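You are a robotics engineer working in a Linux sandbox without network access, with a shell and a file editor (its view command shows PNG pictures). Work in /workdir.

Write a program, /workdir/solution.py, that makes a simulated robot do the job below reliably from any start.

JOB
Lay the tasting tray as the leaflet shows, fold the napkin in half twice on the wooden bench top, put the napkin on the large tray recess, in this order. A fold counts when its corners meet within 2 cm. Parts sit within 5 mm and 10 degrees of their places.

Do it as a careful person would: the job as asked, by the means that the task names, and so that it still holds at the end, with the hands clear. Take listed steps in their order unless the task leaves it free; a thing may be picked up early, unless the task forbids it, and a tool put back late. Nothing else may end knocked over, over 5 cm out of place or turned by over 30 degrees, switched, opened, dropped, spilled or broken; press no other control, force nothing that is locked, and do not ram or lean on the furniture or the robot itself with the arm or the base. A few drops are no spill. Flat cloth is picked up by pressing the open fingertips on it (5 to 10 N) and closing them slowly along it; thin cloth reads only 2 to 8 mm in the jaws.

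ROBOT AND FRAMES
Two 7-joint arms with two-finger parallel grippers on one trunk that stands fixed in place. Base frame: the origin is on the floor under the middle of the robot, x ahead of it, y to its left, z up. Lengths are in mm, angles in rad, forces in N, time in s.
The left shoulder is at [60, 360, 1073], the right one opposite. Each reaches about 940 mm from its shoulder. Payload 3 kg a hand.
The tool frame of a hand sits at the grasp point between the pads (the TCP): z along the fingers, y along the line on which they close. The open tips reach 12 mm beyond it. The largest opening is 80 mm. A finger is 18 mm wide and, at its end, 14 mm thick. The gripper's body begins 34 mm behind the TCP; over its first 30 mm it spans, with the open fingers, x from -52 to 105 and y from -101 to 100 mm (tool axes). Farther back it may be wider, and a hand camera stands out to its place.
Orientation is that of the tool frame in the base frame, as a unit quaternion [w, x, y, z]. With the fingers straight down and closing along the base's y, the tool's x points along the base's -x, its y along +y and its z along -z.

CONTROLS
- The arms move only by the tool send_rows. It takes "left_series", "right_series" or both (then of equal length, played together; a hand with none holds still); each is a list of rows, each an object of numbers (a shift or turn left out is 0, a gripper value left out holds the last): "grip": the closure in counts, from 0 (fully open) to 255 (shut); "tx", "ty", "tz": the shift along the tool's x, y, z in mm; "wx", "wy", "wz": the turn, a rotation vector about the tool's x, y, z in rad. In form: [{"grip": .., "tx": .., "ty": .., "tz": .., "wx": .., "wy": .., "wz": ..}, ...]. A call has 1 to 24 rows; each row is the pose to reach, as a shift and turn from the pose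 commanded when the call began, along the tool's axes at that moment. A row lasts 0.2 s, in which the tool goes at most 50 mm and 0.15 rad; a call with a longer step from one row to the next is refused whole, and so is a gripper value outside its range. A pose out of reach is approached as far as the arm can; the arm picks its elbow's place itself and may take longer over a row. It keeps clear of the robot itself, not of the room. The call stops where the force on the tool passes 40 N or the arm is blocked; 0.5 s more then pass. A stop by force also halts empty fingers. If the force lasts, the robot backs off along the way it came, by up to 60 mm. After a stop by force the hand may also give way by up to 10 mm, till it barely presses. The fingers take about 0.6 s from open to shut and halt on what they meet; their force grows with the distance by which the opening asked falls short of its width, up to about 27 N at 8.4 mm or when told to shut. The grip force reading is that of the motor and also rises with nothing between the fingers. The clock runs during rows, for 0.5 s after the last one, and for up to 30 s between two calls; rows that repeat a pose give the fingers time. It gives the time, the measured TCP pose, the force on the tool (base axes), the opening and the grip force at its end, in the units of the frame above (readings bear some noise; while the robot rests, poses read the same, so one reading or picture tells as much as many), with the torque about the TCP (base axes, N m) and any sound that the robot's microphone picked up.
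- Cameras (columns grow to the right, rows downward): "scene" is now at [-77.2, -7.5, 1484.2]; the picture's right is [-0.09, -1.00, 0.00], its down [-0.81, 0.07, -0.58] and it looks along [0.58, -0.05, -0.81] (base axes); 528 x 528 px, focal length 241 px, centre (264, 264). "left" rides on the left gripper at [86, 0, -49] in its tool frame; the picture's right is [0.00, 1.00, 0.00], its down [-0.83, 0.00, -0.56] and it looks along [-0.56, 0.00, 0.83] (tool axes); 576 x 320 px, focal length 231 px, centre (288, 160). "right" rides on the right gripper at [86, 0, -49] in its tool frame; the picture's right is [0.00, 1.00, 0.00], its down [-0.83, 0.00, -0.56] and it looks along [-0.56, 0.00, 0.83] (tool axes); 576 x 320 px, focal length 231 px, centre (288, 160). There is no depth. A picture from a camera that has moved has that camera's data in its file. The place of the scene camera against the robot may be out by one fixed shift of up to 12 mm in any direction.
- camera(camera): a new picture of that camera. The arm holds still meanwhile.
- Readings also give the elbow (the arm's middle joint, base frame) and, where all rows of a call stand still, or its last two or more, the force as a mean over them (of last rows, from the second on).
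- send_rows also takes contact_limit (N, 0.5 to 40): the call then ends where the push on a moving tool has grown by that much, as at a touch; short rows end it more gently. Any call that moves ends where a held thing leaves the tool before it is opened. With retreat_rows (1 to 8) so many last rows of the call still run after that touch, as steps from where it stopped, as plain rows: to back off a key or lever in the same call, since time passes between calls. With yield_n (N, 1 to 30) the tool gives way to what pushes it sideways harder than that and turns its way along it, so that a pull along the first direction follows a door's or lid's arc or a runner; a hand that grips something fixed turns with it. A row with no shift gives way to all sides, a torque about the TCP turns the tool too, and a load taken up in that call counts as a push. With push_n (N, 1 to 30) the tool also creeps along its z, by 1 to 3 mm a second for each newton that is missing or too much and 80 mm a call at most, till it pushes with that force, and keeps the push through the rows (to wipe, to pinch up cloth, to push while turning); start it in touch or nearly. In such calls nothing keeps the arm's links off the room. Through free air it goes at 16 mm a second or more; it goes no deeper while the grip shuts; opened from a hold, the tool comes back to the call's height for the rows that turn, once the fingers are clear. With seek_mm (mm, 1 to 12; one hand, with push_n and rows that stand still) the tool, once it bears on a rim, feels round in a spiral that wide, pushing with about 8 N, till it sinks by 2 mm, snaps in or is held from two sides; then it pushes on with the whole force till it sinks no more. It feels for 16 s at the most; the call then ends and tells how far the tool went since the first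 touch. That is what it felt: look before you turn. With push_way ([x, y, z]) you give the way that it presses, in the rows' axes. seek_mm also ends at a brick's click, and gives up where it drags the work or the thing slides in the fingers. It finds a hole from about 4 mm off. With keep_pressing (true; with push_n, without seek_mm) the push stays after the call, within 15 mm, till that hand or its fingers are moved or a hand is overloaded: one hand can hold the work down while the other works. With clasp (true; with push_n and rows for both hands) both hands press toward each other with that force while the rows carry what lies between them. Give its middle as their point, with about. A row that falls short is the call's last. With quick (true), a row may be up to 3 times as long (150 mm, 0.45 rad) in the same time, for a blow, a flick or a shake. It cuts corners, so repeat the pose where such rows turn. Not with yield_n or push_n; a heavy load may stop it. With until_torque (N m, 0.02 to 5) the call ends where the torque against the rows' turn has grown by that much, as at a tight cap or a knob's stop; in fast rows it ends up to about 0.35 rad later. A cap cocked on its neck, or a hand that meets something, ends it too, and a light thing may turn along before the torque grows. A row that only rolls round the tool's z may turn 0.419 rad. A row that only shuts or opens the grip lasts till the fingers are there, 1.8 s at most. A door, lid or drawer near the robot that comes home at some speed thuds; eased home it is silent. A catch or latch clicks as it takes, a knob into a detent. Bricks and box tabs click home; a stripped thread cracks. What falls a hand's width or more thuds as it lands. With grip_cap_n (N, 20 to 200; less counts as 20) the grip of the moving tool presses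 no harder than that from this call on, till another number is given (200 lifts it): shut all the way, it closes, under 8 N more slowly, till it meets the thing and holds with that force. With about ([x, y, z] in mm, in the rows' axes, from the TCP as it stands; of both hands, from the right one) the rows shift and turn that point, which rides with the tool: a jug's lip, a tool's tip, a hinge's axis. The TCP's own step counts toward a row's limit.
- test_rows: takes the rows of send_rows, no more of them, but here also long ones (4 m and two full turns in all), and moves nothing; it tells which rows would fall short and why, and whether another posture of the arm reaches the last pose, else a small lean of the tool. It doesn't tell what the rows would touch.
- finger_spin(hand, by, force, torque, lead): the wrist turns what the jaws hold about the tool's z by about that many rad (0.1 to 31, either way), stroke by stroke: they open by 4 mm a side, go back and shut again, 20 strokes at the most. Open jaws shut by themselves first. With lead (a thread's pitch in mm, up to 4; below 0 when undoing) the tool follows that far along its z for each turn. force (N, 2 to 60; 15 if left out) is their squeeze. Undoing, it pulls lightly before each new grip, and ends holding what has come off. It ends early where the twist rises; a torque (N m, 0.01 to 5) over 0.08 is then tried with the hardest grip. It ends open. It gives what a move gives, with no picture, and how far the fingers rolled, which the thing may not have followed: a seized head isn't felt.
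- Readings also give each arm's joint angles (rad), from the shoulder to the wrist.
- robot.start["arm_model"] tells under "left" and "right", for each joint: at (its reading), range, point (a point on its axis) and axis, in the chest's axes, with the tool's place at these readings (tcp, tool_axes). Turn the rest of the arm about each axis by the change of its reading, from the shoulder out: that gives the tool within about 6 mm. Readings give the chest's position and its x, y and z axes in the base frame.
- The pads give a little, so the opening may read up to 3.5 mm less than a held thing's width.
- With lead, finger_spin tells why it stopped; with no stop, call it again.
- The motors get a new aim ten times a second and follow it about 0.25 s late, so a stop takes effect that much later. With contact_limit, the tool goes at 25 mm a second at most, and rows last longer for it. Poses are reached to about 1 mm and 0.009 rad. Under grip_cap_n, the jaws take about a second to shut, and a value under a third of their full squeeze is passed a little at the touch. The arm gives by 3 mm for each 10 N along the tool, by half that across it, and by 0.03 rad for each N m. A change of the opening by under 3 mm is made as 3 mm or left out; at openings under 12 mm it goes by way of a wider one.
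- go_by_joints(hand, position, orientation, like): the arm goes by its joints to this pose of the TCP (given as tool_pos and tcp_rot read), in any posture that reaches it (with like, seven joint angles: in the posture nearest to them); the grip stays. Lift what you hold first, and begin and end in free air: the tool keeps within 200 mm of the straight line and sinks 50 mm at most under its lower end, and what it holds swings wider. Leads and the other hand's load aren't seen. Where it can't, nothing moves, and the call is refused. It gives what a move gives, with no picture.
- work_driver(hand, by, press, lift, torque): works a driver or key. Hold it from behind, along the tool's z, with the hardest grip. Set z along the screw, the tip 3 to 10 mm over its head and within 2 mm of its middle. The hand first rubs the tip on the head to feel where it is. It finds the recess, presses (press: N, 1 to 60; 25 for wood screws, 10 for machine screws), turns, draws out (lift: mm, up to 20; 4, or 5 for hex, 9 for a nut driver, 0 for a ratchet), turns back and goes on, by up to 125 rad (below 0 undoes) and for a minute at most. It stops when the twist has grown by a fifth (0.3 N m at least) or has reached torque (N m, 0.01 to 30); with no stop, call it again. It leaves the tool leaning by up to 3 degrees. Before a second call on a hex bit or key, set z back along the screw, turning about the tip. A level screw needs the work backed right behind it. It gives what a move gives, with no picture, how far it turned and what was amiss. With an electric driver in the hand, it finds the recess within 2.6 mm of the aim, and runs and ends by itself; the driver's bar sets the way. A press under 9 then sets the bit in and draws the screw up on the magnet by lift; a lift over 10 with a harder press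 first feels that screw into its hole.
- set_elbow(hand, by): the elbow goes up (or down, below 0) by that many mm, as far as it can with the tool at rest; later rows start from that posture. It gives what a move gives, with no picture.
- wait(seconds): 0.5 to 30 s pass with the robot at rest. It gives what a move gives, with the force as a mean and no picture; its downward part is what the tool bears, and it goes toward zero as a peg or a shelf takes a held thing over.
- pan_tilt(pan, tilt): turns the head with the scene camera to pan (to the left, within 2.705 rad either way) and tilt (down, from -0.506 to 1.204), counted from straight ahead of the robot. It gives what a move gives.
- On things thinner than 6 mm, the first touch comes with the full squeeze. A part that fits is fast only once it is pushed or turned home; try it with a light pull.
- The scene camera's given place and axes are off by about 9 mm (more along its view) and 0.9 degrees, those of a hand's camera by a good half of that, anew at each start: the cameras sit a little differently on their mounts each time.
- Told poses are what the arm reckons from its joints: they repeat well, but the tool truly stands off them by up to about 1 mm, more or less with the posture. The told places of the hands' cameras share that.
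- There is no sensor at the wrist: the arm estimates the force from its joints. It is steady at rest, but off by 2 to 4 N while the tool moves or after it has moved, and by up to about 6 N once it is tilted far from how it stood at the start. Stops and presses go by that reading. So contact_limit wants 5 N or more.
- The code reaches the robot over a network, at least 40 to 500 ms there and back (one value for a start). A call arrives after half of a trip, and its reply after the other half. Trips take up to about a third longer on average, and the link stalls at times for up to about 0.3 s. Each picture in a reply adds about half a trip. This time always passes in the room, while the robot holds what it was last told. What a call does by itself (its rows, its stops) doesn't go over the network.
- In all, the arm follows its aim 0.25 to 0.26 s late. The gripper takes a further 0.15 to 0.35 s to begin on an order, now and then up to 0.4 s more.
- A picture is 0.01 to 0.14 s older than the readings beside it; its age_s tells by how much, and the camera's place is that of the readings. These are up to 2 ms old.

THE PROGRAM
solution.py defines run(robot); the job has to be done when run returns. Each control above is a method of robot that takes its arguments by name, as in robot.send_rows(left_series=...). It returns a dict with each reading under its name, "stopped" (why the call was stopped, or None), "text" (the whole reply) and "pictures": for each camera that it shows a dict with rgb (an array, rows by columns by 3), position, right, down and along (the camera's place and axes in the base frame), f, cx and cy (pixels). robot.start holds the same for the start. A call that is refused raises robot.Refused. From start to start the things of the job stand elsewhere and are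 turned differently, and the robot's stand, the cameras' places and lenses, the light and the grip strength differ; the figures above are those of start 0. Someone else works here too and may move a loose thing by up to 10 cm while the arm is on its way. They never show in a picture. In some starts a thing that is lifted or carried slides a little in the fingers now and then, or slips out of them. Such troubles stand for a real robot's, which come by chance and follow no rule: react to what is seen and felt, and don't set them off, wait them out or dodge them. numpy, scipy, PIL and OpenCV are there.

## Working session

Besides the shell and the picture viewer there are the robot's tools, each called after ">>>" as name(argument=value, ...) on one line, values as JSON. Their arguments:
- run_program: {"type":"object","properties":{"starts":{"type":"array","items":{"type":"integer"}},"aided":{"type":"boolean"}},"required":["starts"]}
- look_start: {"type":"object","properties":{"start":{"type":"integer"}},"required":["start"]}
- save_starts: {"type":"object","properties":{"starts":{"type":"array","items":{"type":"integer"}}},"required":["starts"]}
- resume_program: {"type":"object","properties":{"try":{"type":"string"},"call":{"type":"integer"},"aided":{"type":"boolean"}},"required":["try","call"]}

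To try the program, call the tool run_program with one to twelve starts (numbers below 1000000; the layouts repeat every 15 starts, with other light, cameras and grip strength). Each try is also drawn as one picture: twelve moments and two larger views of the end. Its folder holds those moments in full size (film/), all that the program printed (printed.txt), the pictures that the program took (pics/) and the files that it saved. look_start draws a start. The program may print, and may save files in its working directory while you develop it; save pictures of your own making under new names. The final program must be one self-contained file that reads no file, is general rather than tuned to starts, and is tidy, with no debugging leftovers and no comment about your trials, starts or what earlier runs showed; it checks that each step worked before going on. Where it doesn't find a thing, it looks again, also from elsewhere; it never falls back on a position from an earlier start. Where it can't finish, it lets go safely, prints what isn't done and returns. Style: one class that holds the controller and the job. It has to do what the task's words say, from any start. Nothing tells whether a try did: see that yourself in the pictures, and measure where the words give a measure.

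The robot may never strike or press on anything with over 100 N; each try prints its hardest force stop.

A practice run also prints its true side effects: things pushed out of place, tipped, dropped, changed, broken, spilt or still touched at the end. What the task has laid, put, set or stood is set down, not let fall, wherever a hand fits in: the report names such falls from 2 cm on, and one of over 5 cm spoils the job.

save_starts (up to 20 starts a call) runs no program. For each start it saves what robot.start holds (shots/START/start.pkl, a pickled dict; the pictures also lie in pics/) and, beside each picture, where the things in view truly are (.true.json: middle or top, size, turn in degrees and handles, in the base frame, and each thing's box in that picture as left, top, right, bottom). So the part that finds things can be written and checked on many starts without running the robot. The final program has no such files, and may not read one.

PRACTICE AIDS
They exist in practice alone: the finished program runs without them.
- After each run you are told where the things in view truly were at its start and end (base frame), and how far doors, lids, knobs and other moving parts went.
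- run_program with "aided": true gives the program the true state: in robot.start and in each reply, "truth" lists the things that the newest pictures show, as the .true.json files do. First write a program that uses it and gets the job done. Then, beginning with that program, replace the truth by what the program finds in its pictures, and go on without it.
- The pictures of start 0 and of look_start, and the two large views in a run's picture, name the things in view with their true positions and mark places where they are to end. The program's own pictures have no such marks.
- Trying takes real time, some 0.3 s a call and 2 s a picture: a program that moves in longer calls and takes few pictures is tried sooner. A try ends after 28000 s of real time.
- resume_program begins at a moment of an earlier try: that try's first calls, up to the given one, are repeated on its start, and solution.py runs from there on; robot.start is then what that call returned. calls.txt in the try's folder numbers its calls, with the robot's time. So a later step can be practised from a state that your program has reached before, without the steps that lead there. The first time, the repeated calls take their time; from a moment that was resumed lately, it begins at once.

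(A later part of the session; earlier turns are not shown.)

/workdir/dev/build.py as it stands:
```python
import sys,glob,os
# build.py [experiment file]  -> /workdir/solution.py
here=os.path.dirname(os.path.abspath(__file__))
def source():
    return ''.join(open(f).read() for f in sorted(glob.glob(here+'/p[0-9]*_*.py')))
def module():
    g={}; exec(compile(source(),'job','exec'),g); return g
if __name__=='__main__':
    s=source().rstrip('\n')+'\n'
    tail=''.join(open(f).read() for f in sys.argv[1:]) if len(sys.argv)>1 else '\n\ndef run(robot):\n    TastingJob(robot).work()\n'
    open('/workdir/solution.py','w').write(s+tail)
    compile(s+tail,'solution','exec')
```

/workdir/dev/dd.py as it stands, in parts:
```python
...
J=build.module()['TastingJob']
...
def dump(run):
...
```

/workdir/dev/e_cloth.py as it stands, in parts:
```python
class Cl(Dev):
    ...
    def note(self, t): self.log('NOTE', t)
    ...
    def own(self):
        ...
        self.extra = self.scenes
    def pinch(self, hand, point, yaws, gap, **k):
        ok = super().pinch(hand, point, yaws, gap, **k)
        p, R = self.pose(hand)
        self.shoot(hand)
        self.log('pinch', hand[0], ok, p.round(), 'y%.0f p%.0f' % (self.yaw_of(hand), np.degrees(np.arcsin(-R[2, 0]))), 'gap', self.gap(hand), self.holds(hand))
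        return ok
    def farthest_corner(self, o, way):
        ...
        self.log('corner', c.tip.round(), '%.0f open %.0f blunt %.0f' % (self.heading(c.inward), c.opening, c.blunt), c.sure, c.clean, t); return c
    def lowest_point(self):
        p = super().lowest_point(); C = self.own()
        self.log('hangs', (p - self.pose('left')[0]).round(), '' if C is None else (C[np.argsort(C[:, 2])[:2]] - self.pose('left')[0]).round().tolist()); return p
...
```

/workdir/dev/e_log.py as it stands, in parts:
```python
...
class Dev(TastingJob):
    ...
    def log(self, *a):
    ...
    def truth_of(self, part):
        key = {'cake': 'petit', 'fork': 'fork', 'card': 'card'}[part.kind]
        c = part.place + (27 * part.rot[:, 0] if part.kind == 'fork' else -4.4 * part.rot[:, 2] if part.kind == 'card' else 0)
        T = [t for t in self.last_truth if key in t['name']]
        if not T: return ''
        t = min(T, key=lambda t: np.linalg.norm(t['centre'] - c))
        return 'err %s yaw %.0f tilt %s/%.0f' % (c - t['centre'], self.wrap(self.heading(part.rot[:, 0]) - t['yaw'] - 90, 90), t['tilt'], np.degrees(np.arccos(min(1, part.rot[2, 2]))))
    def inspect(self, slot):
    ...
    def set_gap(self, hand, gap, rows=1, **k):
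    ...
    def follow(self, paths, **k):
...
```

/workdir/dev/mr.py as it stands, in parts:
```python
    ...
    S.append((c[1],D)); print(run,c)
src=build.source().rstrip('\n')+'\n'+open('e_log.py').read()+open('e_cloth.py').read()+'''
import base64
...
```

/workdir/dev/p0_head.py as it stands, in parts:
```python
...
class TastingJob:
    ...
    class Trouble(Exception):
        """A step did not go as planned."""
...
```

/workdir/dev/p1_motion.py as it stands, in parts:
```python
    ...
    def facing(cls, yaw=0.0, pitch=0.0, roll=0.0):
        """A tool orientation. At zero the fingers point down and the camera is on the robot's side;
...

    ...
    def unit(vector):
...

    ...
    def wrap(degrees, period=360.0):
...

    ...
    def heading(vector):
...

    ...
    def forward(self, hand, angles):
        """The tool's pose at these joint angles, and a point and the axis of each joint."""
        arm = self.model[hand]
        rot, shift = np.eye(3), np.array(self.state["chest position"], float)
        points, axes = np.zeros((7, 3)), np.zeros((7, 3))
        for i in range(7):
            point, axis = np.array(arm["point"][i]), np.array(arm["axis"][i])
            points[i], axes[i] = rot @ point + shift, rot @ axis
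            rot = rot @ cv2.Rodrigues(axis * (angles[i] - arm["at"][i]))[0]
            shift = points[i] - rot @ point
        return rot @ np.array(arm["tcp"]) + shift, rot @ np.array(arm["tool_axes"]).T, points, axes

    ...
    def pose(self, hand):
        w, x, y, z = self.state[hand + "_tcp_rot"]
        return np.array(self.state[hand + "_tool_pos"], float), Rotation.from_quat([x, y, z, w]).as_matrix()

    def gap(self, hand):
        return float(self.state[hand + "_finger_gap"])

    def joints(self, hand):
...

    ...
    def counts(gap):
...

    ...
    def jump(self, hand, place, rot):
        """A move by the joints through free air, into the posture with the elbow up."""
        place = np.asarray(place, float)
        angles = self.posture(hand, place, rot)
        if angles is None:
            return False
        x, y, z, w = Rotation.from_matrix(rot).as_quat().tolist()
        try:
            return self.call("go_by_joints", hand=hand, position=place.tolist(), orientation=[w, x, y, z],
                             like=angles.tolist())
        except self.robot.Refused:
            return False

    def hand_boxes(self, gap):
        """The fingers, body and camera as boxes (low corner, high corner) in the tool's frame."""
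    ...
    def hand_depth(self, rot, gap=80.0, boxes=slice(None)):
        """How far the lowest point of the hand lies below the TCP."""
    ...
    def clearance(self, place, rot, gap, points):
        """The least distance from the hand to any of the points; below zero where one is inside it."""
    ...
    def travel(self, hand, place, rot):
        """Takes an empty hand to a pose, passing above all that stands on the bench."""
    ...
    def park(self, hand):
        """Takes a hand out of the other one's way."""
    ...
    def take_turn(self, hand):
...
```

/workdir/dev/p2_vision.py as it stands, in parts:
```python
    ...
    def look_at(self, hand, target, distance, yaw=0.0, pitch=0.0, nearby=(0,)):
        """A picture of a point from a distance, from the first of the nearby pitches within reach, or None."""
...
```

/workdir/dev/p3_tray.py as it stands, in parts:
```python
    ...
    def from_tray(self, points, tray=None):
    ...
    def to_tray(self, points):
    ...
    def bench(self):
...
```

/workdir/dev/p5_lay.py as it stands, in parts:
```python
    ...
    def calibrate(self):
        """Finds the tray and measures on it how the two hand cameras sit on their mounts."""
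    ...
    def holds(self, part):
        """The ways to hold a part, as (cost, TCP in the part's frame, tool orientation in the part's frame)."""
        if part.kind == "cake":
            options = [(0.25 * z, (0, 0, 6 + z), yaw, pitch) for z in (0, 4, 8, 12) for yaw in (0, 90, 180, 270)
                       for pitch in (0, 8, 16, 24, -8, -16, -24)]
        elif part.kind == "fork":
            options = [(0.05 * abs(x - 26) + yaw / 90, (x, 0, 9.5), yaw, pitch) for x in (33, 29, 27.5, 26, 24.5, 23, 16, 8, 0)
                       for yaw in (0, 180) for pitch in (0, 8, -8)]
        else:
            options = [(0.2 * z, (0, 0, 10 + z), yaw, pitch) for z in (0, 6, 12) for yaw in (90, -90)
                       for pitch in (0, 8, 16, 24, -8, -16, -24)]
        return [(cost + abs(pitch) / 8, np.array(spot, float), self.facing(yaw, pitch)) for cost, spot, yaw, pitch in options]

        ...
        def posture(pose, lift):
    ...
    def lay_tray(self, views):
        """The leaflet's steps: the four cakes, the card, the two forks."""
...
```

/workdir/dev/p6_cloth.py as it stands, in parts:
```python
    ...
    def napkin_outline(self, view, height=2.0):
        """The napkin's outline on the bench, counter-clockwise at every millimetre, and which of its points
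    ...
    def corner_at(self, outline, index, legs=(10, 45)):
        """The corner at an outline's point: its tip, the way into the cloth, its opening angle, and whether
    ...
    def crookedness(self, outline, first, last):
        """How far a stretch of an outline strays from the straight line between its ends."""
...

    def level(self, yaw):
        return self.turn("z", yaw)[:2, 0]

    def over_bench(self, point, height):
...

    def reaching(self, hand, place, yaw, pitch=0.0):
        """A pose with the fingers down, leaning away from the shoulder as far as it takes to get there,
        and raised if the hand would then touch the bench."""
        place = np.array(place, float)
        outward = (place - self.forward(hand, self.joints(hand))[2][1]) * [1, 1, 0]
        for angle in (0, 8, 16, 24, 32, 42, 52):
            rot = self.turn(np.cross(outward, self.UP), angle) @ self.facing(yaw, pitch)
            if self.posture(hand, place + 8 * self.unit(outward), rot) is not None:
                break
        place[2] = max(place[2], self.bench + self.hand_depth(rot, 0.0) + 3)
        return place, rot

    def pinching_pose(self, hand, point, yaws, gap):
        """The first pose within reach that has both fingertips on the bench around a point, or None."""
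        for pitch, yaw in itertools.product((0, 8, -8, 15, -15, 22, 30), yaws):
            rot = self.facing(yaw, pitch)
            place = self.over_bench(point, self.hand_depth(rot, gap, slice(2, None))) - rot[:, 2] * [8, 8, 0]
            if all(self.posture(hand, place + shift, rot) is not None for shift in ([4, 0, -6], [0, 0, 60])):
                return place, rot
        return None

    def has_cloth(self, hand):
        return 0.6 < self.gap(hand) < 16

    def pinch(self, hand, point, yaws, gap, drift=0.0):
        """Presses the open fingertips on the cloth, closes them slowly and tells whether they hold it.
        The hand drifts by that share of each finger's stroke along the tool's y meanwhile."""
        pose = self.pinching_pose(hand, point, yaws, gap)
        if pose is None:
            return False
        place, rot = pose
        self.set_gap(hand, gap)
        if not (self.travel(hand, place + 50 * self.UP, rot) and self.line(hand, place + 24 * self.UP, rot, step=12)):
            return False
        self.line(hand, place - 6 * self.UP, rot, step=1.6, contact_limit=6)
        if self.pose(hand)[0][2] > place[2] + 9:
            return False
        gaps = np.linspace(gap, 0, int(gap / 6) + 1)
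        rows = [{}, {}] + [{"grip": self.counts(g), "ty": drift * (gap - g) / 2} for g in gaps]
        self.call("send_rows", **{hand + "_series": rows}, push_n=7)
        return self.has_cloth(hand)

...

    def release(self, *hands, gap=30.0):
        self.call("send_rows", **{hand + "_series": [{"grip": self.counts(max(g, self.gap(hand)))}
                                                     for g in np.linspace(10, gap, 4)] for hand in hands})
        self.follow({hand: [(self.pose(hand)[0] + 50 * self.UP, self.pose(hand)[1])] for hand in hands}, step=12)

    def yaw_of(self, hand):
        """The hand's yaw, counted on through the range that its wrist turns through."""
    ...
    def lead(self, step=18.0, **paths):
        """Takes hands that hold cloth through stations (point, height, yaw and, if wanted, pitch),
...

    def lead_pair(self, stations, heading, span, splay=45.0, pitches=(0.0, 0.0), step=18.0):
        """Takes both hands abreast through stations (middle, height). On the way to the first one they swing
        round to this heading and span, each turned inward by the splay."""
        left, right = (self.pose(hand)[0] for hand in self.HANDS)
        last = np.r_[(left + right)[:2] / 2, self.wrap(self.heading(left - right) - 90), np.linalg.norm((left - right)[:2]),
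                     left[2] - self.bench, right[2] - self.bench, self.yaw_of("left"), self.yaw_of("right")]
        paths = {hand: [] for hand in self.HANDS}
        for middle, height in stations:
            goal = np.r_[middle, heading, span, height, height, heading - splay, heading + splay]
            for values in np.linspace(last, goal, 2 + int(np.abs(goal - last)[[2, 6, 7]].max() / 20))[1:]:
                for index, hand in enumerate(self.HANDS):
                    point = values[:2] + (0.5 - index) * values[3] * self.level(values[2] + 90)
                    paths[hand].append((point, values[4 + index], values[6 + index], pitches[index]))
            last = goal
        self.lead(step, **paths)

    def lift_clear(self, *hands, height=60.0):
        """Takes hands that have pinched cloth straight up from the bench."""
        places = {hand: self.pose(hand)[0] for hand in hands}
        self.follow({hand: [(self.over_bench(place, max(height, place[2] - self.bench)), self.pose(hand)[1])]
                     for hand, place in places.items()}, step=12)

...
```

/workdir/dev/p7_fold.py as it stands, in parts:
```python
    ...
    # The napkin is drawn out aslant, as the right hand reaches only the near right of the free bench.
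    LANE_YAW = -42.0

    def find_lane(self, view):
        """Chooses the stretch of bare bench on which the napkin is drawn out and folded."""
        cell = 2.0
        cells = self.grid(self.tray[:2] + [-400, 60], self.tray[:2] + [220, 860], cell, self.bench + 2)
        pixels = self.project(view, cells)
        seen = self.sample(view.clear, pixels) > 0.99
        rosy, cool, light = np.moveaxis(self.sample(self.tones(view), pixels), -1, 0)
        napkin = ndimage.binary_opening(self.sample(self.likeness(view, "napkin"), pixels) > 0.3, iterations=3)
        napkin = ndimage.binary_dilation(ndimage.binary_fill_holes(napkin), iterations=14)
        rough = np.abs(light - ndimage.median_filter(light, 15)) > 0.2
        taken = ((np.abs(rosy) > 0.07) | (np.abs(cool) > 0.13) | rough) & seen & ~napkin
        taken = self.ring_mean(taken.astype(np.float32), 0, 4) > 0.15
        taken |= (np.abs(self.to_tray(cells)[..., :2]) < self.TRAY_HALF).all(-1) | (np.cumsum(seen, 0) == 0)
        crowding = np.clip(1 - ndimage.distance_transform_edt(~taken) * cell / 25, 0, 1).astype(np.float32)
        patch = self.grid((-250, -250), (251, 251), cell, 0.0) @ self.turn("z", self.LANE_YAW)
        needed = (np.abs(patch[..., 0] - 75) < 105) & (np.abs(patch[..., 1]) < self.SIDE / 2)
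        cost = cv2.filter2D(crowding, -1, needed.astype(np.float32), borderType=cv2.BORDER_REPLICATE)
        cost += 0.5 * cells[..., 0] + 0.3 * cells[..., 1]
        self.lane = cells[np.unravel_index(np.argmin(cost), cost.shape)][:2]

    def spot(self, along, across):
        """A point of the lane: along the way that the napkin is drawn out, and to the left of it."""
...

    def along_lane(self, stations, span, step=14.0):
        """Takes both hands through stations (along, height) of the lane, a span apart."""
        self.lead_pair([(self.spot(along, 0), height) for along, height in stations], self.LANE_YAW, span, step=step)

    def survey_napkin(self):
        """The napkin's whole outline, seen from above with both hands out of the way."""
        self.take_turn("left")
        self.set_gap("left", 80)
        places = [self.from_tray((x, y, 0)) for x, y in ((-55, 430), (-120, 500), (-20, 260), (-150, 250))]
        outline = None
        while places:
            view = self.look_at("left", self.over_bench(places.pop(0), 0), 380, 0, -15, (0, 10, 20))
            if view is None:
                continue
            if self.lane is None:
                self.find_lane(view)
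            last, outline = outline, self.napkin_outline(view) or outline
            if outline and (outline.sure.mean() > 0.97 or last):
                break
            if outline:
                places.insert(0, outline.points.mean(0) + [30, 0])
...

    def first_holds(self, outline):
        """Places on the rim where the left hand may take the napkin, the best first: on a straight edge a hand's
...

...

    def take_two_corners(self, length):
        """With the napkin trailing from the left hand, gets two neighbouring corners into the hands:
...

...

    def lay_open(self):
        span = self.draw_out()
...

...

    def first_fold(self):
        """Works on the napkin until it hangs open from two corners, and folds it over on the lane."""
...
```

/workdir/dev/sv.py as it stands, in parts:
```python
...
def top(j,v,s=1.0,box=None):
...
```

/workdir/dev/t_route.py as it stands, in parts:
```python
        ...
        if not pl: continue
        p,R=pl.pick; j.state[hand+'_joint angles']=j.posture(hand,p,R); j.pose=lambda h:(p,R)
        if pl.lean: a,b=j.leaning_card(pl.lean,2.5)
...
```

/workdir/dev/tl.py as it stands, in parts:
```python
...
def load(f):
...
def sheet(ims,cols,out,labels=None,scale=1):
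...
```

```bash
cd /workdir/dev
python3 - <<'E'
from dd import *
import json
j,V=dump('020_start0')
for s in range(15):
    T=json.load(open(glob.glob('/workdir/shots/%d/pics/*scene.true.json'%s)[0]))
    T=T if isinstance(T,list) else T.get('things',T)
    d={t['name']:t for t in T}
    g=lambda n:[round(x) for x in d[n].get('centre',d[n].get('top'))] if n in d else None
    print(s,g('wooden bench top'),'plate',g('sample plate'),d.get('sample plate',{}).get('size'),d.get('sample plate',{}).get('yaw'),'tray',g('tasting tray'),d['tasting tray']['yaw'])
j.tray[2]=748.7
def maxx(hand,y,yaw,pitch):
    rot=j.facing(yaw,pitch); lo,hi=450,1000
    while hi-lo>3:
        m=(lo+hi)/2
        p=j.over_bench([m,y],j.hand_depth(rot,44,slice(2,None)))-rot[:,2]*[8,8,0]
        if all(j.posture(hand,p+sh,rot) is not None for sh in ([4,0,-6],[0,0,60])): lo=m
        else: hi=m
    return round(lo)
for y in (100,150,180):
    print(y,[(yaw,[maxx('right',y,yaw,p) for p in (0,10,16,22)]) for yaw in (45,75,90,105)])
E
```

```text
0 [874, 370, 740] plate [635, -83, 743] [310.0, 70.0, 6.0] -90.0 tray [801, -197, 747] -90.0
1 [874, 370, 740] plate [654, -90, 743] [310.0, 70.0, 6.0] -91.0 tray [841, -161, 747] -91.0
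2 [874, 370, 740] plate [626, -105, 743] [310.0, 70.0, 6.0] -92.0 tray [805, -197, 747] -92.0
3 [874, 370, 740] plate [634, -102, 743] [310.0, 70.0, 6.0] -94.0 tray [815, -215, 747] -92.0
4 [874, 320, 740] plate [627, -145, 743] [310.0, 70.0, 6.0] -90.0 tray [800, -234, 747] -87.0
5 [874, 270, 740] plate None None None tray [815, -287, 747] -87.0
6 [874, 370, 740] plate [634, -106, 743] [310.0, 70.0, 6.0] -86.0 tray [819, -194, 747] -90.0
7 [874, 420, 740] plate [626, -45, 743] [310.0, 70.0, 6.0] -89.0 tray [794, -167, 747] -90.0
8 [874, 370, 740] plate [624, -100, 743] [310.0, 70.0, 6.0] -87.0 tray [808, -216, 747] -89.0
9 [874, 370, 740] plate [627, -83, 743] [310.0, 70.0, 6.0] -90.0 tray [803, -187, 747] -92.0
10 [874, 370, 740] plate [622, -96, 743] [310.0, 70.0, 6.0] -88.0 tray [802, -187, 747] -91.0
11 [874, 370, 740] plate [627, -95, 743] [310.0, 70.0, 6.0] -90.0 tray [802, -195, 747] -92.0
12 [874, 320, 740] plate [613, -147, 743] [310.0, 70.0, 6.0] -88.0 tray [814, -221, 747] -87.0
13 [874, 320, 740] plate [627, -145, 743] [310.0, 70.0, 6.0] -90.0 tray [823, -244, 747] -87.0
14 [874, 320, 740] plate [624, -137, 743] [310.0, 70.0, 6.0] -94.0 tray [822, -214, 747] -91.0
100 [(45, [704, 744, 764, 781]), (75, [704, 734, 749, 764]), (90, [704, 727, 738, 746]), (105, [704, 716, 723, 727])]
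150 [(45, [665, 708, 729, 746]), (75, [665, 699, 716, 731]), (90, [665, 693, 706, 716]), (105, [665, 682, 691, 697])]
180 [(45, [639, 684, 706, 725]), (75, [639, 676, 695, 710]), (90, [639, 669, 682, 695]), (105, [639, 658, 669, 676])]
```

```bash
cd /workdir/dev; python3 - <<'E'
from sv import *
ims=[];lab=[]
for run in ('021_start5','022_start13'):
    j,V=dump(run)
    for v in V:
        if v.tag.startswith('see_corner'): ims.append(top(j,v,0.95,(540,860,j.tray[1]+200,j.tray[1]+560))); lab.append('%s %d t%.0f %s'%(run[9:],v.index,v.clock,v.hand[0]))
sheet(ims,5,'/tmp/a.png',lab,1)
E
```

```text
(no output)
```

View /tmp/a.png

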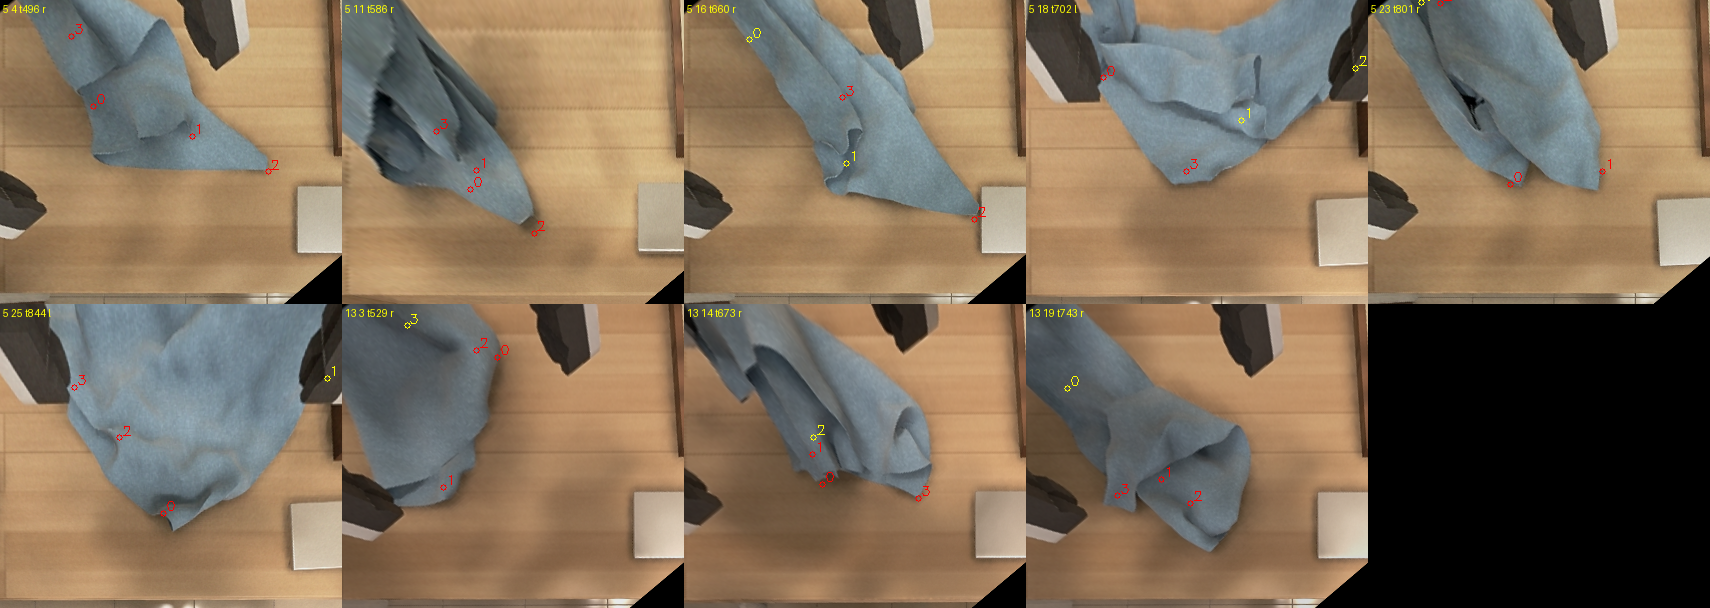

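```bash
cd /workdir/dev; python3 - <<'E'
s=open('p6_cloth.py').read()
a=s.index('    def reaching(self'); b=s.index('    def has_cloth')
s=s[:a]+'''    def reaching(self, hand, place, yaw, pitch=0.0):
        """A pose with the fingers down, leaning away from the shoulder as far as it takes to get there,
        and raised if the hand would then touch the bench or its body the tray."""
        place = np.array(place, float)
        outward = (place - self.forward(hand, self.joints(hand))[2][1]) * [1, 1, 0]
        for angle in (0, 8, 16, 24, 32, 42, 52):
            rot = self.turn(np.cross(outward, self.UP), angle) @ self.facing(yaw, pitch)
            if self.posture(hand, place + 6 * self.unit(outward), rot) is not None:
                break
        depth = max(self.hand_depth(rot, 0.0) + 3, self.hand_depth(rot, 0.0, slice(2)) + self.BODY_HEIGHT)
        return np.r_[place[:2], max(place[2], self.bench + depth)], rot

    def pinching_pose(self, hand, point, yaws, gap):
        """The first pose within reach that has both fingertips on the bench around a point, or None."""
        for pitch, yaw in itertools.product((0, 7, -7, 14, -14, -22, -30, -35), yaws):
            rot = self.facing(yaw, pitch)
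            place = self.over_bench(point, self.hand_depth(rot, gap, slice(2, None))) - rot[:, 2] * [8, 8, 0]
            if all(self.posture(hand, place + shift, rot) is not None for shift in ([3, 0, -6], [0, 0, 60])):
                return place, rot
        return None

'''+s[b:]
s=s.replace('''    def level(self, yaw):''','''    BODY_HEIGHT = 19.0
    PINCH_DEPTH = 18.0

    def level(self, yaw):''')
a=s.index('    def pinch(self'); b=s.index('    def release(self')
s=s[:a]+'''    def pinch(self, hand, point, yaws, gap):
        """Presses the open fingertips on the cloth, closes them slowly and tells whether they hold it."""
        pose = self.pinching_pose(hand, point, yaws, gap)
        if pose is None:
            raise self.Trouble("the place for a pinch is out of reach")
        place, rot = pose
        self.set_gap(hand, gap)
        if not (self.travel(hand, place + 50 * self.UP, rot) and self.line(hand, place + 24 * self.UP, rot, step=12)):
            raise self.Trouble("a hand was stopped on its way to the napkin")
        self.line(hand, place - 6 * self.UP, rot, step=1.6, contact_limit=6)
        rows = [{}, {}] + [{"grip": self.counts(g)} for g in np.linspace(gap, 0, int(gap / 6) + 1)]
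        self.call("send_rows", **{hand + "_series": rows}, push_n=7)
        if not self.has_cloth(hand):
            self.release(hand)
        return self.has_cloth(hand)

    def pinch_rim(self, hand, corner, turns=(0, 180), deeper=0.0):
        """Pinches up a ridge that runs from a point of the outline into the cloth."""
        return self.pinch(hand, corner.tip + (self.PINCH_DEPTH + deeper) * corner.inward,
                          self.heading(corner.inward) + np.array(turns), 44)

    def take_corner(self, hand, near, yaw, turns=(0, 180), corner=None):
        """Pinches the corner that points towards a hand that faces this way, and returns it."""
        for deeper in (0, 3, 8):
            corner = corner or self.see_corner(hand, near, yaw)
            if self.pinch_rim(hand, corner, turns, deeper):
                return corner
            near, corner = corner.tip + 25 * corner.inward, None
        raise self.Trouble("the pinch at a corner caught nothing")

'''+s[b:]
a=s.index('    def lead_pair'); b=s.index('    def lift_clear')
s=s[:a]+'''    def lead_pair(self, stations, heading, span, stances=((45, 0), (45, 0)), step=18.0):
        """Takes both hands abreast through stations (middle, height). On the way to the first one they swing round
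        to this heading and span, and each to its stance: how far it is turned inward, and its pitch."""
        (left, left_rot), (right, right_rot) = (self.pose(hand) for hand in self.HANDS)
        last = np.r_[(left + right)[:2] / 2, np.linalg.norm((left - right)[:2]), left[2] - self.bench, right[2] - self.bench,
                     self.wrap(self.heading(left - right) - 90), self.yaw_of("left"), self.yaw_of("right"),
                     np.degrees(np.arcsin([-left_rot[2, 0], -right_rot[2, 0]]))]
        (left_splay, left_pitch), (right_splay, right_pitch) = stances
        paths = {hand: [] for hand in self.HANDS}
        for middle, height in stations:
            goal = np.r_[middle, span, height, height, heading, heading - left_splay, heading + right_splay,
                         left_pitch, right_pitch]
            for values in np.linspace(last, goal, 2 + int(np.abs(goal - last)[5:8].max() / 20))[1:]:
                for index, hand in enumerate(self.HANDS):
                    point = values[:2] + (0.5 - index) * values[2] * self.level(values[5] + 90)
                    paths[hand].append((point, *values[[3 + index, 6 + index, 8 + index]]))
            last = goal
        self.lead(step, **paths)

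'''+s[b:]
s=s.replace('''    def lowest_point(self):''','''    def rectangle(self, outline):
        """The rectangle round an outline: its middle, its short and long side, the heading of the long one,
        and the share of it that is cloth."""
        middle, sides, angle = cv2.minAreaRect(outline.points.astype(np.float32))
        return Record(middle=np.array(middle), short=min(sides), long=max(sides), fill=outline.area / np.prod(sides),
                      yaw=angle + 90 * (sides[1] > sides[0]))

    def lowest_point(self):''')
open('p6_cloth.py','w').write(s)

s=open('p7_fold.py').read()
s=s.replace('LANE_YAW = -42.0','LANE_YAW = -35.0')
s=s.replace('''needed = (np.abs(patch[..., 0] - 75) < 105)''','''needed = (np.abs(patch[..., 0] - 72) < 84)''')
s=s.replace('''        cost += 0.5 * cells[..., 0] + 0.3 * cells[..., 1]
''','''        far_right = cells[..., :2] + self.turn("z", self.LANE_YAW)[:2, :2] @ [self.SIDE / 2, -self.SIDE / 2]
        stretch = np.linalg.norm(far_right - self.forward("right", self.joints("right"))[2][1, :2], axis=-1)
        cost += 0.5 * cells[..., 0] + 0.3 * cells[..., 1] + 8 * np.maximum(stretch - 790, 0)
''')
a=s.index('    def along_lane'); b=s.index('    def survey_napkin')
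s=s[:a]+'''    def along_lane(self, stations, span, across=0.0, step=14.0, **options):
        """Takes both hands through stations (along, height) of the lane, a span apart."""
        self.lead_pair([(self.spot(along, across), height) for along, height in stations], self.LANE_YAW, span,
                       step=step, **options)

'''+s[b:]
a=s.index('    def first_holds')
s=s[:a]+'''    def rim_hold(self, outline, corners):
        """A place within the left hand's reach on the rim, a few fingers' widths from one of the corners:
        best on a straight edge beside a square corner."""
        holds = []
        for corner, side in itertools.product(corners, (-1, 1)):
            flaws = (self.crookedness(outline, corner.index + 8 * side, corner.index + 90 * side)
                     + abs(corner.opening - 90) / 6 + min(corner.blunt, 12) / 2)
            holds.append((flaws, self.corner_at(outline, (corner.index + 62 * side) % len(outline.points), (2, 20))))
        for _, hold in sorted(holds, key=lambda entry: entry[0]):
            if self.pinching_pose("left", hold.tip + self.PINCH_DEPTH * hold.inward,
                                  self.heading(hold.inward) + np.array([0, 180]), 44):
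                return hold
        return self.farthest_corner(outline, [-1, 0])

    # The way along which the hanging napkin is drawn out so that its lowest corner trails towards the right hand.
    TRAIL_YAW = 72.0

    def trail_napkin(self, outline, corners):
        """Lets the napkin hang from the left hand and draws it out, so that its lowest corner trails towards the
        right hand. Returns how far that corner is from the fingers."""
        if not self.pinch_rim("left", self.rim_hold(outline, corners)):
            raise self.Trouble("the pinch at the napkin's rim caught nothing")
        way, yaw = self.level(self.TRAIL_YAW), self.TRAIL_YAW - 180
        start = self.lane + [0, -160] - 45 * way
        self.lift_clear("left")
        self.lead(25, left=[((outline.points.mean(0) + self.spot(70, 0)) / 2, 360, (self.yaw_of("left") + yaw) / 2),
                            (start, 490, yaw)])
        self.call("wait", seconds=1.0)
        offset = self.lowest_point() - self.pose("left")[0]
        start, length = start - offset[:2], -offset[2]
        laid = min(length - 70, 180)
        self.lead(15, left=[(start, length + 25, yaw), (start + 130 * way, length - 40, yaw),
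                            (start + (1.25 * laid + 75) * way, length - laid, yaw)])
        return length

    def hang_long(self, outline):
        """Trails the napkin from a hold far enough from its trailing corner, and returns how far that is."""
        corners = [corner for corner in self.corners(outline) if corner.sure]
        for _ in range(3):
            length = self.trail_napkin(outline, corners)
            if length > 300:
                return length
            self.lead(left=[(self.pose("left")[0][:2] + [45, -20], 40, self.yaw_of("left"))])
            self.release("left")
            outline = self.survey_napkin()
            corners = [self.farthest_corner(outline, -self.level(self.TRAIL_YAW))]
        raise self.Trouble("the napkin stays bunched up")

    def take_two_corners(self, length):
        """With the napkin trailing from the left hand, gets two neighbouring corners into the hands:
        hung from the first hold and from the trailing corner, it trails a neighbour of that corner."""
        way, tail = self.level(self.TRAIL_YAW), self.lane + [0, -160]
        corner = self.see_corner("right", tail + 25 * way, self.TRAIL_YAW)
        lag = (tail - corner.tip) @ way
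        if lag > 15:
            here = self.pose("left")[0]
            self.lead(left=[(here[:2] + min(lag + 10, 110) * way, here[2] - self.bench, self.yaw_of("left"))])
            corner = None
        self.take_corner("right", tail + 25 * way, self.TRAIL_YAW, (0, -25), corner)
        span = length - 25
        line = self.lane + [0, span / 2 - 245]
        backs = ((90, 0), (90, 0))
        self.lift_clear("right")
        self.lead_pair([(line + [-130, 0], 300)], 0, span, backs)
        self.call("wait", seconds=1.0)
        self.lead_pair([(line + [-10, 0], 205), (line + [125, 0], 115)], 0, span, backs, step=14)
        self.lead(left=[(line + [145, min(span / 2 - 40, 110)], 40, -90)])
        self.release("left")
        self.take_corner("left", line + [-20, 0], 0, (0, -25))

    def draw_out(self, span, across=0.0, **options):
        """Lets the napkin hang from both hands and lays its lower half on the lane."""
        self.along_lane([(-50, 320)], span, across, step=18, **options)
        self.call("wait", seconds=1.0)
        self.along_lane([(-25, 298), (85, 240), (190, 155), (170, 130)], span, across, **options)

    def hang_from_corners(self):
        self.lift_clear(*self.HANDS)
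        self.along_lane([(50, 260)], self.LONG_SPAN, step=18)
        self.draw_out(self.LONG_SPAN)

    LONG_SPAN = SIDE - 28
    SHORT_SPAN = SIDE / 2 - 28

    def lay_open(self):
        self.along_lane([(175, 90), (175, 35)], self.LONG_SPAN - 10)
        self.release(*self.HANDS)

    def near_edge(self, outline):
        """The left and right corner of a whole edge of the napkin that lies straight across the lane, or None."""
        left, right = (self.farthest_corner(outline, self.level(self.LANE_YAW + 180 - 45 * side)) for side in (1, -1))
        length = (right.index - left.index) % len(outline.points)
        whole = (left.sure and right.sure and self.SIDE - 60 < np.linalg.norm(left.tip - right.tip) < self.SIDE + 15
                 and abs(self.wrap(self.heading(left.tip - right.tip) - 90 - self.LANE_YAW)) < 25)
        return (left, right) if whole and self.crookedness(outline, left.index, left.index + length) < 25 else None

    def put_napkin_down(self):
        """Lays the napkin on the lane, however it is held, and takes the hands off it."""
        holder = next((hand for hand in self.HANDS if self.has_cloth(hand)), None)
        self.release(*(hand for hand in self.HANDS if hand != holder))
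        if holder:
            self.take_turn(holder)
            here, yaw = self.pose(holder)[0], -90 if holder == "left" else 45
            start, end = self.lane + [-20, -190], self.lane + [170, 20]
            if holder == "right":
                start, end = self.lane + [70, 0], self.lane + [20, -190]
            stations = [(here, max(here[2] - self.bench, 300), self.yaw_of(holder)), (start, 430, yaw), (start, 330, yaw),
                        (end, 110, yaw), (end, 40, yaw)]
            self.follow({holder: [self.reaching(holder, self.over_bench(point, height), turn)
                                  for point, height, turn in stations]}, step=22)
            self.release(holder)

    def trailing_corners(self, watchers):
        """The left and right corner that lie on the bench below the hands, as these hands' cameras see them."""
        outlines = {hand: self.napkin_outline(self.shoot(hand)) for hand in set(watchers)}
        if not all(outlines.values()):
            raise self.Trouble("the napkin is not in sight")
        return [self.farthest_corner(outlines[hand], -self.level(self.LANE_YAW - 45 * side))
                for hand, side in zip(watchers, (1, -1))]

    def onto(self, corner, yaw, heights=(40, 19)):
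        """The stations that bring a held corner down on one that lies on the bench."""
        return [(corner.tip + (self.PINCH_DEPTH - 1) * self.level(yaw), height, yaw) for height in heights]

    def first_fold(self, edge):
        """Hangs the napkin from the corners of its near edge and, if all four corners are open, folds it over
        on the lane. Else lays it open the other way round. Tells whether it is folded."""
        yaws = [self.LANE_YAW - 45, self.LANE_YAW + 45]
        nears = [corner.tip + 25 * corner.inward for corner in edge]
        corners = [self.see_corner(*entry) for entry in zip(self.HANDS, nears, yaws)]
        corners = [self.take_corner(hand, near, yaw, (0,), corner)
                   for hand, near, yaw, corner in zip(self.HANDS, nears, yaws, corners)]
        clean = all(corner.clean and self.gap(hand) < 3.3 for hand, corner in zip(self.HANDS, corners))
        self.hang_from_corners()
        if clean:
            self.along_lane([(75, 75)], self.LONG_SPAN)
            corners = self.trailing_corners(self.HANDS)
            if all(corner.clean for corner in corners):
                self.lead(8, **{hand: self.onto(corner, yaw) for hand, corner, yaw in zip(self.HANDS, corners, yaws)})
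                self.release(*self.HANDS)
                return True
            self.along_lane([(170, 130)], self.LONG_SPAN)
        self.lay_open()
        return False

    def second_fold(self, strip):
        """Hangs the once folded napkin from its right end and folds it over on the lane. The hands are close
        together here, so one of them always leans out of the other one's way."""
        yaw = self.LANE_YAW + self.wrap(strip.yaw - 90 - self.LANE_YAW, 180)
        near, far = (strip.middle + 50 * side * self.level(yaw) - 125 * self.level(yaw + 90) for side in (-1, 1))
        crease = self.see_corner("right", far, yaw + 135)
        self.park("right")
        self.take_corner("left", near, yaw + 45, (0,))
        self.lead(12, left=[(self.pose("left")[0][:2] + 14 * self.level(yaw + 30), 50, yaw, 38)])
        self.take_corner("right", far, yaw + 135, (0, -12, -25), crease)
        self.lift_clear("right", height=70)
        span, across = self.SHORT_SPAN, -self.SIDE / 4
        self.lead_pair([(self.spot(70, -50), 220)], self.LANE_YAW + 50, span, ((90, 30), (80, 20)))
        stances = ((45, 0), (90, 40))
        self.draw_out(span, across, stances=stances)
        self.along_lane([(80, 90)], span, across, stances=stances)
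        corners = self.trailing_corners(["left", "left"])
        if not all(corner.sure for corner in corners):
            raise self.Trouble("the lower corners are not in sight")
        left, right = (self.onto(corner, self.LANE_YAW + turn, (45, 21)) for corner, turn in zip(corners, (-45, 45)))
        aside = (right[0][0] + 10 * self.level(self.LANE_YAW + 60), 65, self.LANE_YAW + 90, 40)
        self.lead(8, left=left, right=[aside, aside])
        self.release("left")
        self.park("left")
        self.lead(8, right=right)
        self.release("right")

    def carry_napkin(self, square):
        """Draws the folded napkin by its closed corner over the tray's rim into the recess."""
        yaw = self.LANE_YAW + self.wrap(square.yaw - self.LANE_YAW, 90) + 135
        self.take_turn("right")
        self.take_corner("right", square.middle - 70 * self.level(yaw), yaw, (180, 168))
        middle, way = self.from_tray((*self.HOLLOWS["napkin"][:2], 0))[:2], self.level(self.tray[3] - 45)
        goal = middle + (self.SIDE / 8 ** 0.5 - self.PINCH_DEPTH) * way
        turn = self.tray[3] - 80
        self.lead(8, right=[(self.pose("right")[0][:2] - 10 * self.level(yaw), 48, self.yaw_of("right")),
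                            (goal - 140 * way, 48, turn), (goal - 20 * way, 42, turn), (goal, 30, turn)])
        self.release("right")

    def is_folded(self, outline, long):
        shape = self.rectangle(outline)
        return abs(shape.long - long - 2) < 16 and abs(shape.short - self.SIDE / 2 - 2) < 16 and shape.fill > 0.9

    def do_napkin(self):
        folds = 0
        for _ in range(self.ROUNDS):
            try:
                outline = self.survey_napkin()
                if folds == 2 and self.is_folded(outline, self.SIDE / 2):
                    self.carry_napkin(self.rectangle(outline))
                    return
                if folds == 1 and self.is_folded(outline, self.SIDE):
                    self.second_fold(self.rectangle(outline))
                    folds = 2
                    continue
                folds, edge = 0, self.near_edge(outline)
                if edge:
                    folds = int(self.first_fold(edge))
                    continue
                self.take_two_corners(self.hang_long(outline))
                self.hang_from_corners()
                self.lay_open()
            except self.Trouble as trouble:
                self.note(trouble)
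                folds = 0
                self.put_napkin_down()
        raise self.Trouble("the napkin could not be folded")

    ROUNDS = 7
'''
open('p7_fold.py','w').write(s)

s=open('e_cloth.py').read()
s+='''    def lane_xy(self, d): return (np.asarray(d)[..., :2] @ self.turn('z', self.LANE_YAW)[:2, :2]).round()
    def is_folded(self, o, long):
        r = self.rectangle(o); ok = super().is_folded(o, long); C = self.own(); t = ''
        if C is not None:
            pairs = sorted(itertools.combinations(range(4), 2), key=lambda p: np.linalg.norm(C[p[0]] - C[p[1]]))[:2 if long > 200 else 6]
            t = [(p, round(float(np.linalg.norm(C[p[0]] - C[p[1]])))) for p in pairs], self.lane_xy(C[:, :2] - self.lane).tolist(), (C[:, 2] - 740).tolist()
        self.log('MARK folded', long, ok, '%.0fx%.0f fill %.2f' % (r.long, r.short, r.fill), t); return ok
    def final(self):
        self.take_turn('left'); self.set_gap('left', 80)
        v = self.look_at('left', self.from_tray((0, 102, 0)), 330, 0, 0, (0, 10, 20, 30))
        t = [t for t in v.truth if t['name'] == 'napkin']
        if t: self.log('MARK final', (self.to_tray(t[0]['centre']) - [0, 102.3, 0]).round(), (self.to_tray(t[0]['own_corners']) - [0, 102.3, 0]).round().tolist())
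'''
for name in ('take_two_corners','first_fold','second_fold','carry_napkin','lay_open'):
    s+='''    def %s(self, *a):
        self.log('STEP %s'); return super().%s(*a)
'''%(name,name,name)
open('e_cloth.py','w').write(s)
E
cat > e_6.py <<'E'


def run(robot):
    j = Cl(robot)
    try:
        j.lay_tray(j.calibrate())
        j.log('LAID')
        j.do_napkin()
        j.final()
    except Exception:
        j.log(traceback.format_exc())
    j.dump()
E
cat > fake.py <<'E'
# a kinematic stand-in for the robot, to check reach and code paths of the napkin moves offline
import sys
from dd import *
from scipy.spatial.transform import Rotation as Ro
class Fake(J):
    def __init__(s, run):
        j,V=dump(run); J.__init__(s,N(start=dict(start),Refused=KeyError)); s.mount,s.tray,s.wood=j.mount,j.tray,j.wood
        s.state=dict(start); s.V=V; s.bad=0
    def put(s,h,p,R,tag=''):
        q=s.posture(h,p,R,s.joints(h)) if tag!='jump' else s.posture(h,p,R)
        if q is None: s.bad+=1; print('  UNREACH',h,p.round(),'yaw %.0f'%(s.heading(R[:,1])-90),'lean %.0f'%np.degrees(np.arccos(-R[2,2]))); q=s.joints(h)
        x,y,z,w=Ro.from_matrix(R).as_quat(); s.state[h+'_tool_pos']=p; s.state[h+'_tcp_rot']=[w,x,y,z]; s.state[h+'_joint angles']=q
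    def apart(s):
        # least distance between hand boxes (sampled), and between wrist/forearm axes
        P=[]
        (pl,Rl),(pr,Rr)=s.pose('left'),s.pose('right')
        pts=np.concatenate([np.stack(np.meshgrid(*[np.linspace(a,b,6) for a,b in zip(*bx)]),-1).reshape(-1,3) for bx in s.hand_boxes(3)])
        d=min(s.clearance(pl,Rl,3,pr+pts@Rr.T),s.clearance(pr,Rr,3,pl+pts@Rl.T))
        for h in s.HANDS:
            t,R,pt,ax=s.forward(h,s.joints(h)); c=[pt[3],pt[5],t-R[:,2]*225,t-R[:,2]*120]
            P.append(np.concatenate([np.linspace(a,b,8) for a,b in zip(c,c[1:])]))
        return d,np.linalg.norm(P[0][:,None]-P[1],axis=-1).min()
    def call(s,control,**a):
        s.state['stopped']=None
        if control=='go_by_joints':
            w,x,y,z=a['orientation']; s.put(a['hand'],np.array(a['position']),Ro.from_quat([x,y,z,w]).as_matrix(),'jump')
        if control=='send_rows':
            B={h:s.pose(h) for h in s.HANDS if h+'_series' in a}; n=len(a[next(iter(B))+'_series']); worst=[1e9,1e9]; lean={h:0 for h in B}
            for i in range(n):
                for h,(p,R) in B.items():
                    r=a[h+'_series'][i]; g=lambda *k:np.array([r.get(x,0.) for x in k])
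                    if i%3==2 or i==n-1: s.put(h,p+R@g('tx','ty','tz'),R@Ro.from_rotvec(g('wx','wy','wz')).as_matrix()); lean[h]=max(lean[h],np.degrees(np.arccos(min(1,-s.pose(h)[1][2,2]))))
                    if 'grip' in r: s.state[h+'_finger_gap']=max(2,80*(1-r['grip']/255))
                if i%3==2 or i==n-1: worst=np.minimum(worst,s.apart())
            if worst[0]<15 or worst[1]<175 or max(lean.values())>41: print('   near',np.round(worst),{h:(round(lean[h]),s.pose(h)[0].round().tolist()) for h in B})
        return True
    def C(s,tip,yaw): return N(tip=np.array(tip,float),inward=s.level(yaw),sure=True,clean=True,opening=90,blunt=0,index=0)
    def shoot(s,h): return None
    def see_corner(s,h,near,yaw):
        s.set_gap(h,80); s.look_at(h,s.over_bench(near,0),230,yaw,-15,(0,10,20,30,40)); return s.C(near-(25 if s.stage!='f2' else 35)*s.level(yaw),yaw)
    def lowest_point(s):
        s.set_gap('right',80); s.look_at('right',s.over_bench(s.pose('left')[0],75),320,85,46,(0,-6,-12)); return s.pose('left')[0]-[0,0,s.length]
    def rim_hold(s,o,c): return s.C(o.points.mean(0)+[-50,0],0)
    def trailing_corners(s,w): return [s.C(s.spot(0,a),0) for a in ((150,-150) if w[1]=='right' else (0,-150))]
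if __name__=='__main__':
  for run in sys.argv[1:]:
    f=Fake(run); v=[v for v in f.V if 'survey' in v.tag] or [v for v in f.V if v.hand=='left']
    J.find_lane(f,v[0]); print(run,'lane',f.lane); f.stage=''
    o=N(points=np.array([f.lane+[140,-40]]))
    for f.length in (310,385):
        print('trail',f.length); f.take_turn('left'); f.trail_napkin(o,[]); print('two'); f.take_two_corners(f.length); print('hang'); f.hang_from_corners(); f.lay_open()
    print('fold1'); f.take_turn('left'); f.first_fold([f.C(f.spot(0,150),f.LANE_YAW-45),f.C(f.spot(0,-150),f.LANE_YAW+45)])
    print('fold2'); f.take_turn('left'); f.stage='f2'; f.second_fold(N(middle=f.spot(75,0),yaw=f.LANE_YAW+90))
    print('carry'); f.carry_napkin(N(middle=f.spot(75,-75),yaw=f.LANE_YAW))
E
python3 build.py e_log.py e_cloth.py e_6.py; time python3 fake.py 020_start0 020_start5 2>&1 | cut -c1-150 | head -70
```

```text
/workdir/dev/fake.py:11: RuntimeWarning: invalid value encountered in arccos
  if q is None: s.bad+=1; print('  UNREACH',h,p.round(),'yaw %.0f'%(s.heading(R[:,1])-90),'lean %.0f'%np.degrees(np.arccos(-R[2,2]))); q=s.joints(h)
020_start0 lane [666.7 288.6]
trail 310
   near [313. 438.] {'right': (46, [634.0, -134.0, 899.0])}
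two
   near [431. 598.] {'right': (46, [634.0, -134.0, 899.0])}
   near [431. 596.] {'right': (46, [634.0, -134.0, 913.0])}
   near [ -2. 178.] {'left': (15, [642.0, 186.0, 888.0])}
   near [ -7. 189.] {'left': (5, [640.0, 186.0, 802.0])}
   near [ -7. 199.] {'left': (0, [640.0, 186.0, 776.0])}
   near [ -7. 200.] {'left': (0, [640.0, 186.0, 746.0])}
   near [ -7. 200.] {'left': (0, [640.0, 186.0, 746.0])}
hang
   near [ -7. 199.] {'left': (0, [640.0, 186.0, 800.0]), 'right': (16, [792.0, 44.0, 855.0])}
   near [  2. 221.] {'left': (0, [786.0, 371.0, 1000.0]), 'right': (14, [630.0, 148.0, 1000.0])}
trail 385
   near [313. 438.] {'right': (46, [634.0, -134.0, 899.0])}
two
   near [432. 609.] {'right': (46, [634.0, -134.0, 899.0])}
   near [431. 607.] {'right': (46, [634.0, -134.0, 913.0])}
hang
fold1
   near [  6. 173.] {'left': (15, [756.0, 391.0, 888.0])}
fold2
   near [-11. 188.] {'right': (0, [700.0, 98.0, 802.0])}
   near [ -7. 186.] {'right': (0, [700.0, 98.0, 776.0])}
   near [-11. 186.] {'right': (0, [700.0, 98.0, 746.0])}
   near [ -8. 186.] {'right': (0, [700.0, 98.0, 746.0])}
   near [ -9. 186.] {'right': (0, [700.0, 98.0, 810.0])}
  UNREACH left [644. 219. 879.] yaw -55 lean 34
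  UNREACH left [661. 243. 920.] yaw -65 lean 32
  UNREACH left [680. 266. 960.] yaw -75 lean 30
   near [ -2. 196.] {'left': (36, [680.0, 266.0, 960.0]), 'right': (20, [711.0, 149.0, 960.0])}
  UNREACH left [665. 280. 985.] yaw -76 lean 22
  UNREACH left [ 650.  291. 1010.] yaw -78 lean 15
  UNREACH left [ 634.  300. 1035.] yaw -79 lean 8
  UNREACH left [ 618.  306. 1060.] yaw -80 lean nan
   near [  1. 198.] {'left': (22, [618.0, 306.0, 1060.0]), 'right': (40, [548.0, 206.0, 1060.0])}
  UNREACH left [ 638.  291. 1038.] yaw -80 lean 0
  UNREACH left [ 668.  270. 1019.] yaw -80 lean 0
  UNREACH left [698. 249. 999.] yaw -80 lean 0
  UNREACH left [728. 228. 980.] yaw -80 lean 0
  UNREACH left [737. 222. 972.] yaw -80 lean 0
   near [  1. 193.] {'left': (0, [737.0, 222.0, 972.0]), 'right': (40, [667.0, 122.0, 972.0])}
  UNREACH left [763. 204. 946.] yaw -80 lean 0
  UNREACH left [788. 186. 921.] yaw -80 lean 0
  UNREACH left [814. 168. 895.] yaw -80 lean 0
  UNREACH left [798. 180. 870.] yaw -80 lean 0
   near [  1. 238.] {'left': (0, [798.0, 180.0, 870.0]), 'right': (40, [728.0, 80.0, 870.0])}
  UNREACH left [770. 199. 855.] yaw -80 lean 0
  UNREACH left [743. 218. 840.] yaw -80 lean 0
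  UNREACH left [724. 231. 830.] yaw -80 lean 0
   near [  1. 179.] {'left': (0, [724.0, 231.0, 830.0]), 'right': (40, [654.0, 131.0, 830.0])}
  UNREACH left [709. 242. 818.] yaw -80 lean 0
  UNREACH left [694. 253. 806.] yaw -80 lean 0
  UNREACH left [680. 264. 793.] yaw -80 lean 0
  UNREACH left [670. 272. 779.] yaw -80 lean 0
  UNREACH left [670. 272. 761.] yaw -80 lean 0
   near [ -6. 140.] {'left': (0, [670.0, 272.0, 761.0]), 'right': (40, [606.0, 173.0, 805.0])}
  UNREACH left [670. 272. 761.] yaw -80 lean 0
  UNREACH left [670. 272. 761.] yaw -80 lean 0
   near [ -1. 140.] {'left': (0, [670.0, 272.0, 761.0])}
  UNREACH left [670. 272. 791.] yaw -80 lean 0
  UNREACH left [670. 272. 811.] yaw -80 lean 0
   near [ -6. 140.] {'left': (0, [670.0, 272.0, 811.0])}
  UNREACH left [670. 272. 872.] yaw -80 lean 0
   near [ 20. 140.] {'left': (0, [670.0, 272.0, 872.0])}
carry
020_start5 lane [670.3 170.2]
real	0m11.562s
user	0m10.507s
sys	0m1.022s
```

```bash
cd /workdir/dev; python3 - <<'E'
from fake import *
f=Fake('020_start0'); np.set_printoptions(precision=2)
print(np.array(f.model['left']['range']).T)
for p,yaw,pitch in [((600,190,790),-35,38),((644,219,879),-55,34),((680,266,960),-75,30),((618,306,1060),-80,0)]:
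    print(f.posture('left',np.array(p,float),f.facing(yaw,pitch)))
f.tray[2]=748.7
for hand,p,yaw,pitch in [('left',(600,190,790),-35,38),('left',(600,90,790),-35,38),('left',(600,240,790),-35,38),('right',(548,206,1060),55,40),('right',(548,106,1060),55,40),('right',(606,173,805),55,40),('right',(606,73,805),55,40)]:
    pl,R=f.reaching(hand,p,yaw,pitch); print(hand,pl,f.posture(hand,pl,R),f.yaw_of(hand))
E
```

```text
[[-2.86 -1.73 -2.86  0.1  -2.86 -0.58 -3.65]
 [ 2.86  1.73  2.86  3.04  2.86  3.12  2.08]]
None
[-0.11  0.39  0.36  2.2   1.11  0.29 -1.8 ]
[-0.07  0.32  0.14  2.01  0.68  0.77 -1.74]
[ 0.08  0.05  0.01  2.04 -0.    1.06 -1.3 ]
left [600.   190.   860.69] None 0.0
left [600.    90.   797.47] [ 0.13  0.69  0.33  2.3   0.06 -0.47 -0.36] 0.0
left [600.   240.   797.47] [-0.6   0.77  0.76  2.45  0.15 -0.46 -0.91] 0.0
right [ 548.  206. 1060.] [ 0.74  0.39  0.13  1.85  0.11  0.21 -0.21] -0.11459152082898072
right [ 548.  106. 1060.] [ 0.6   0.19  0.2   2.12  0.47  0.17 -0.62] -0.11459152082898072
right [606. 173. 805.] [ 0.54  0.94  0.28  1.7   0.12 -0.15 -0.45] -0.11459152082898072
right [606.  73. 805.] [ 0.21  0.86  0.5   1.97  0.17 -0.26 -0.71] -0.11459152082898072
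```

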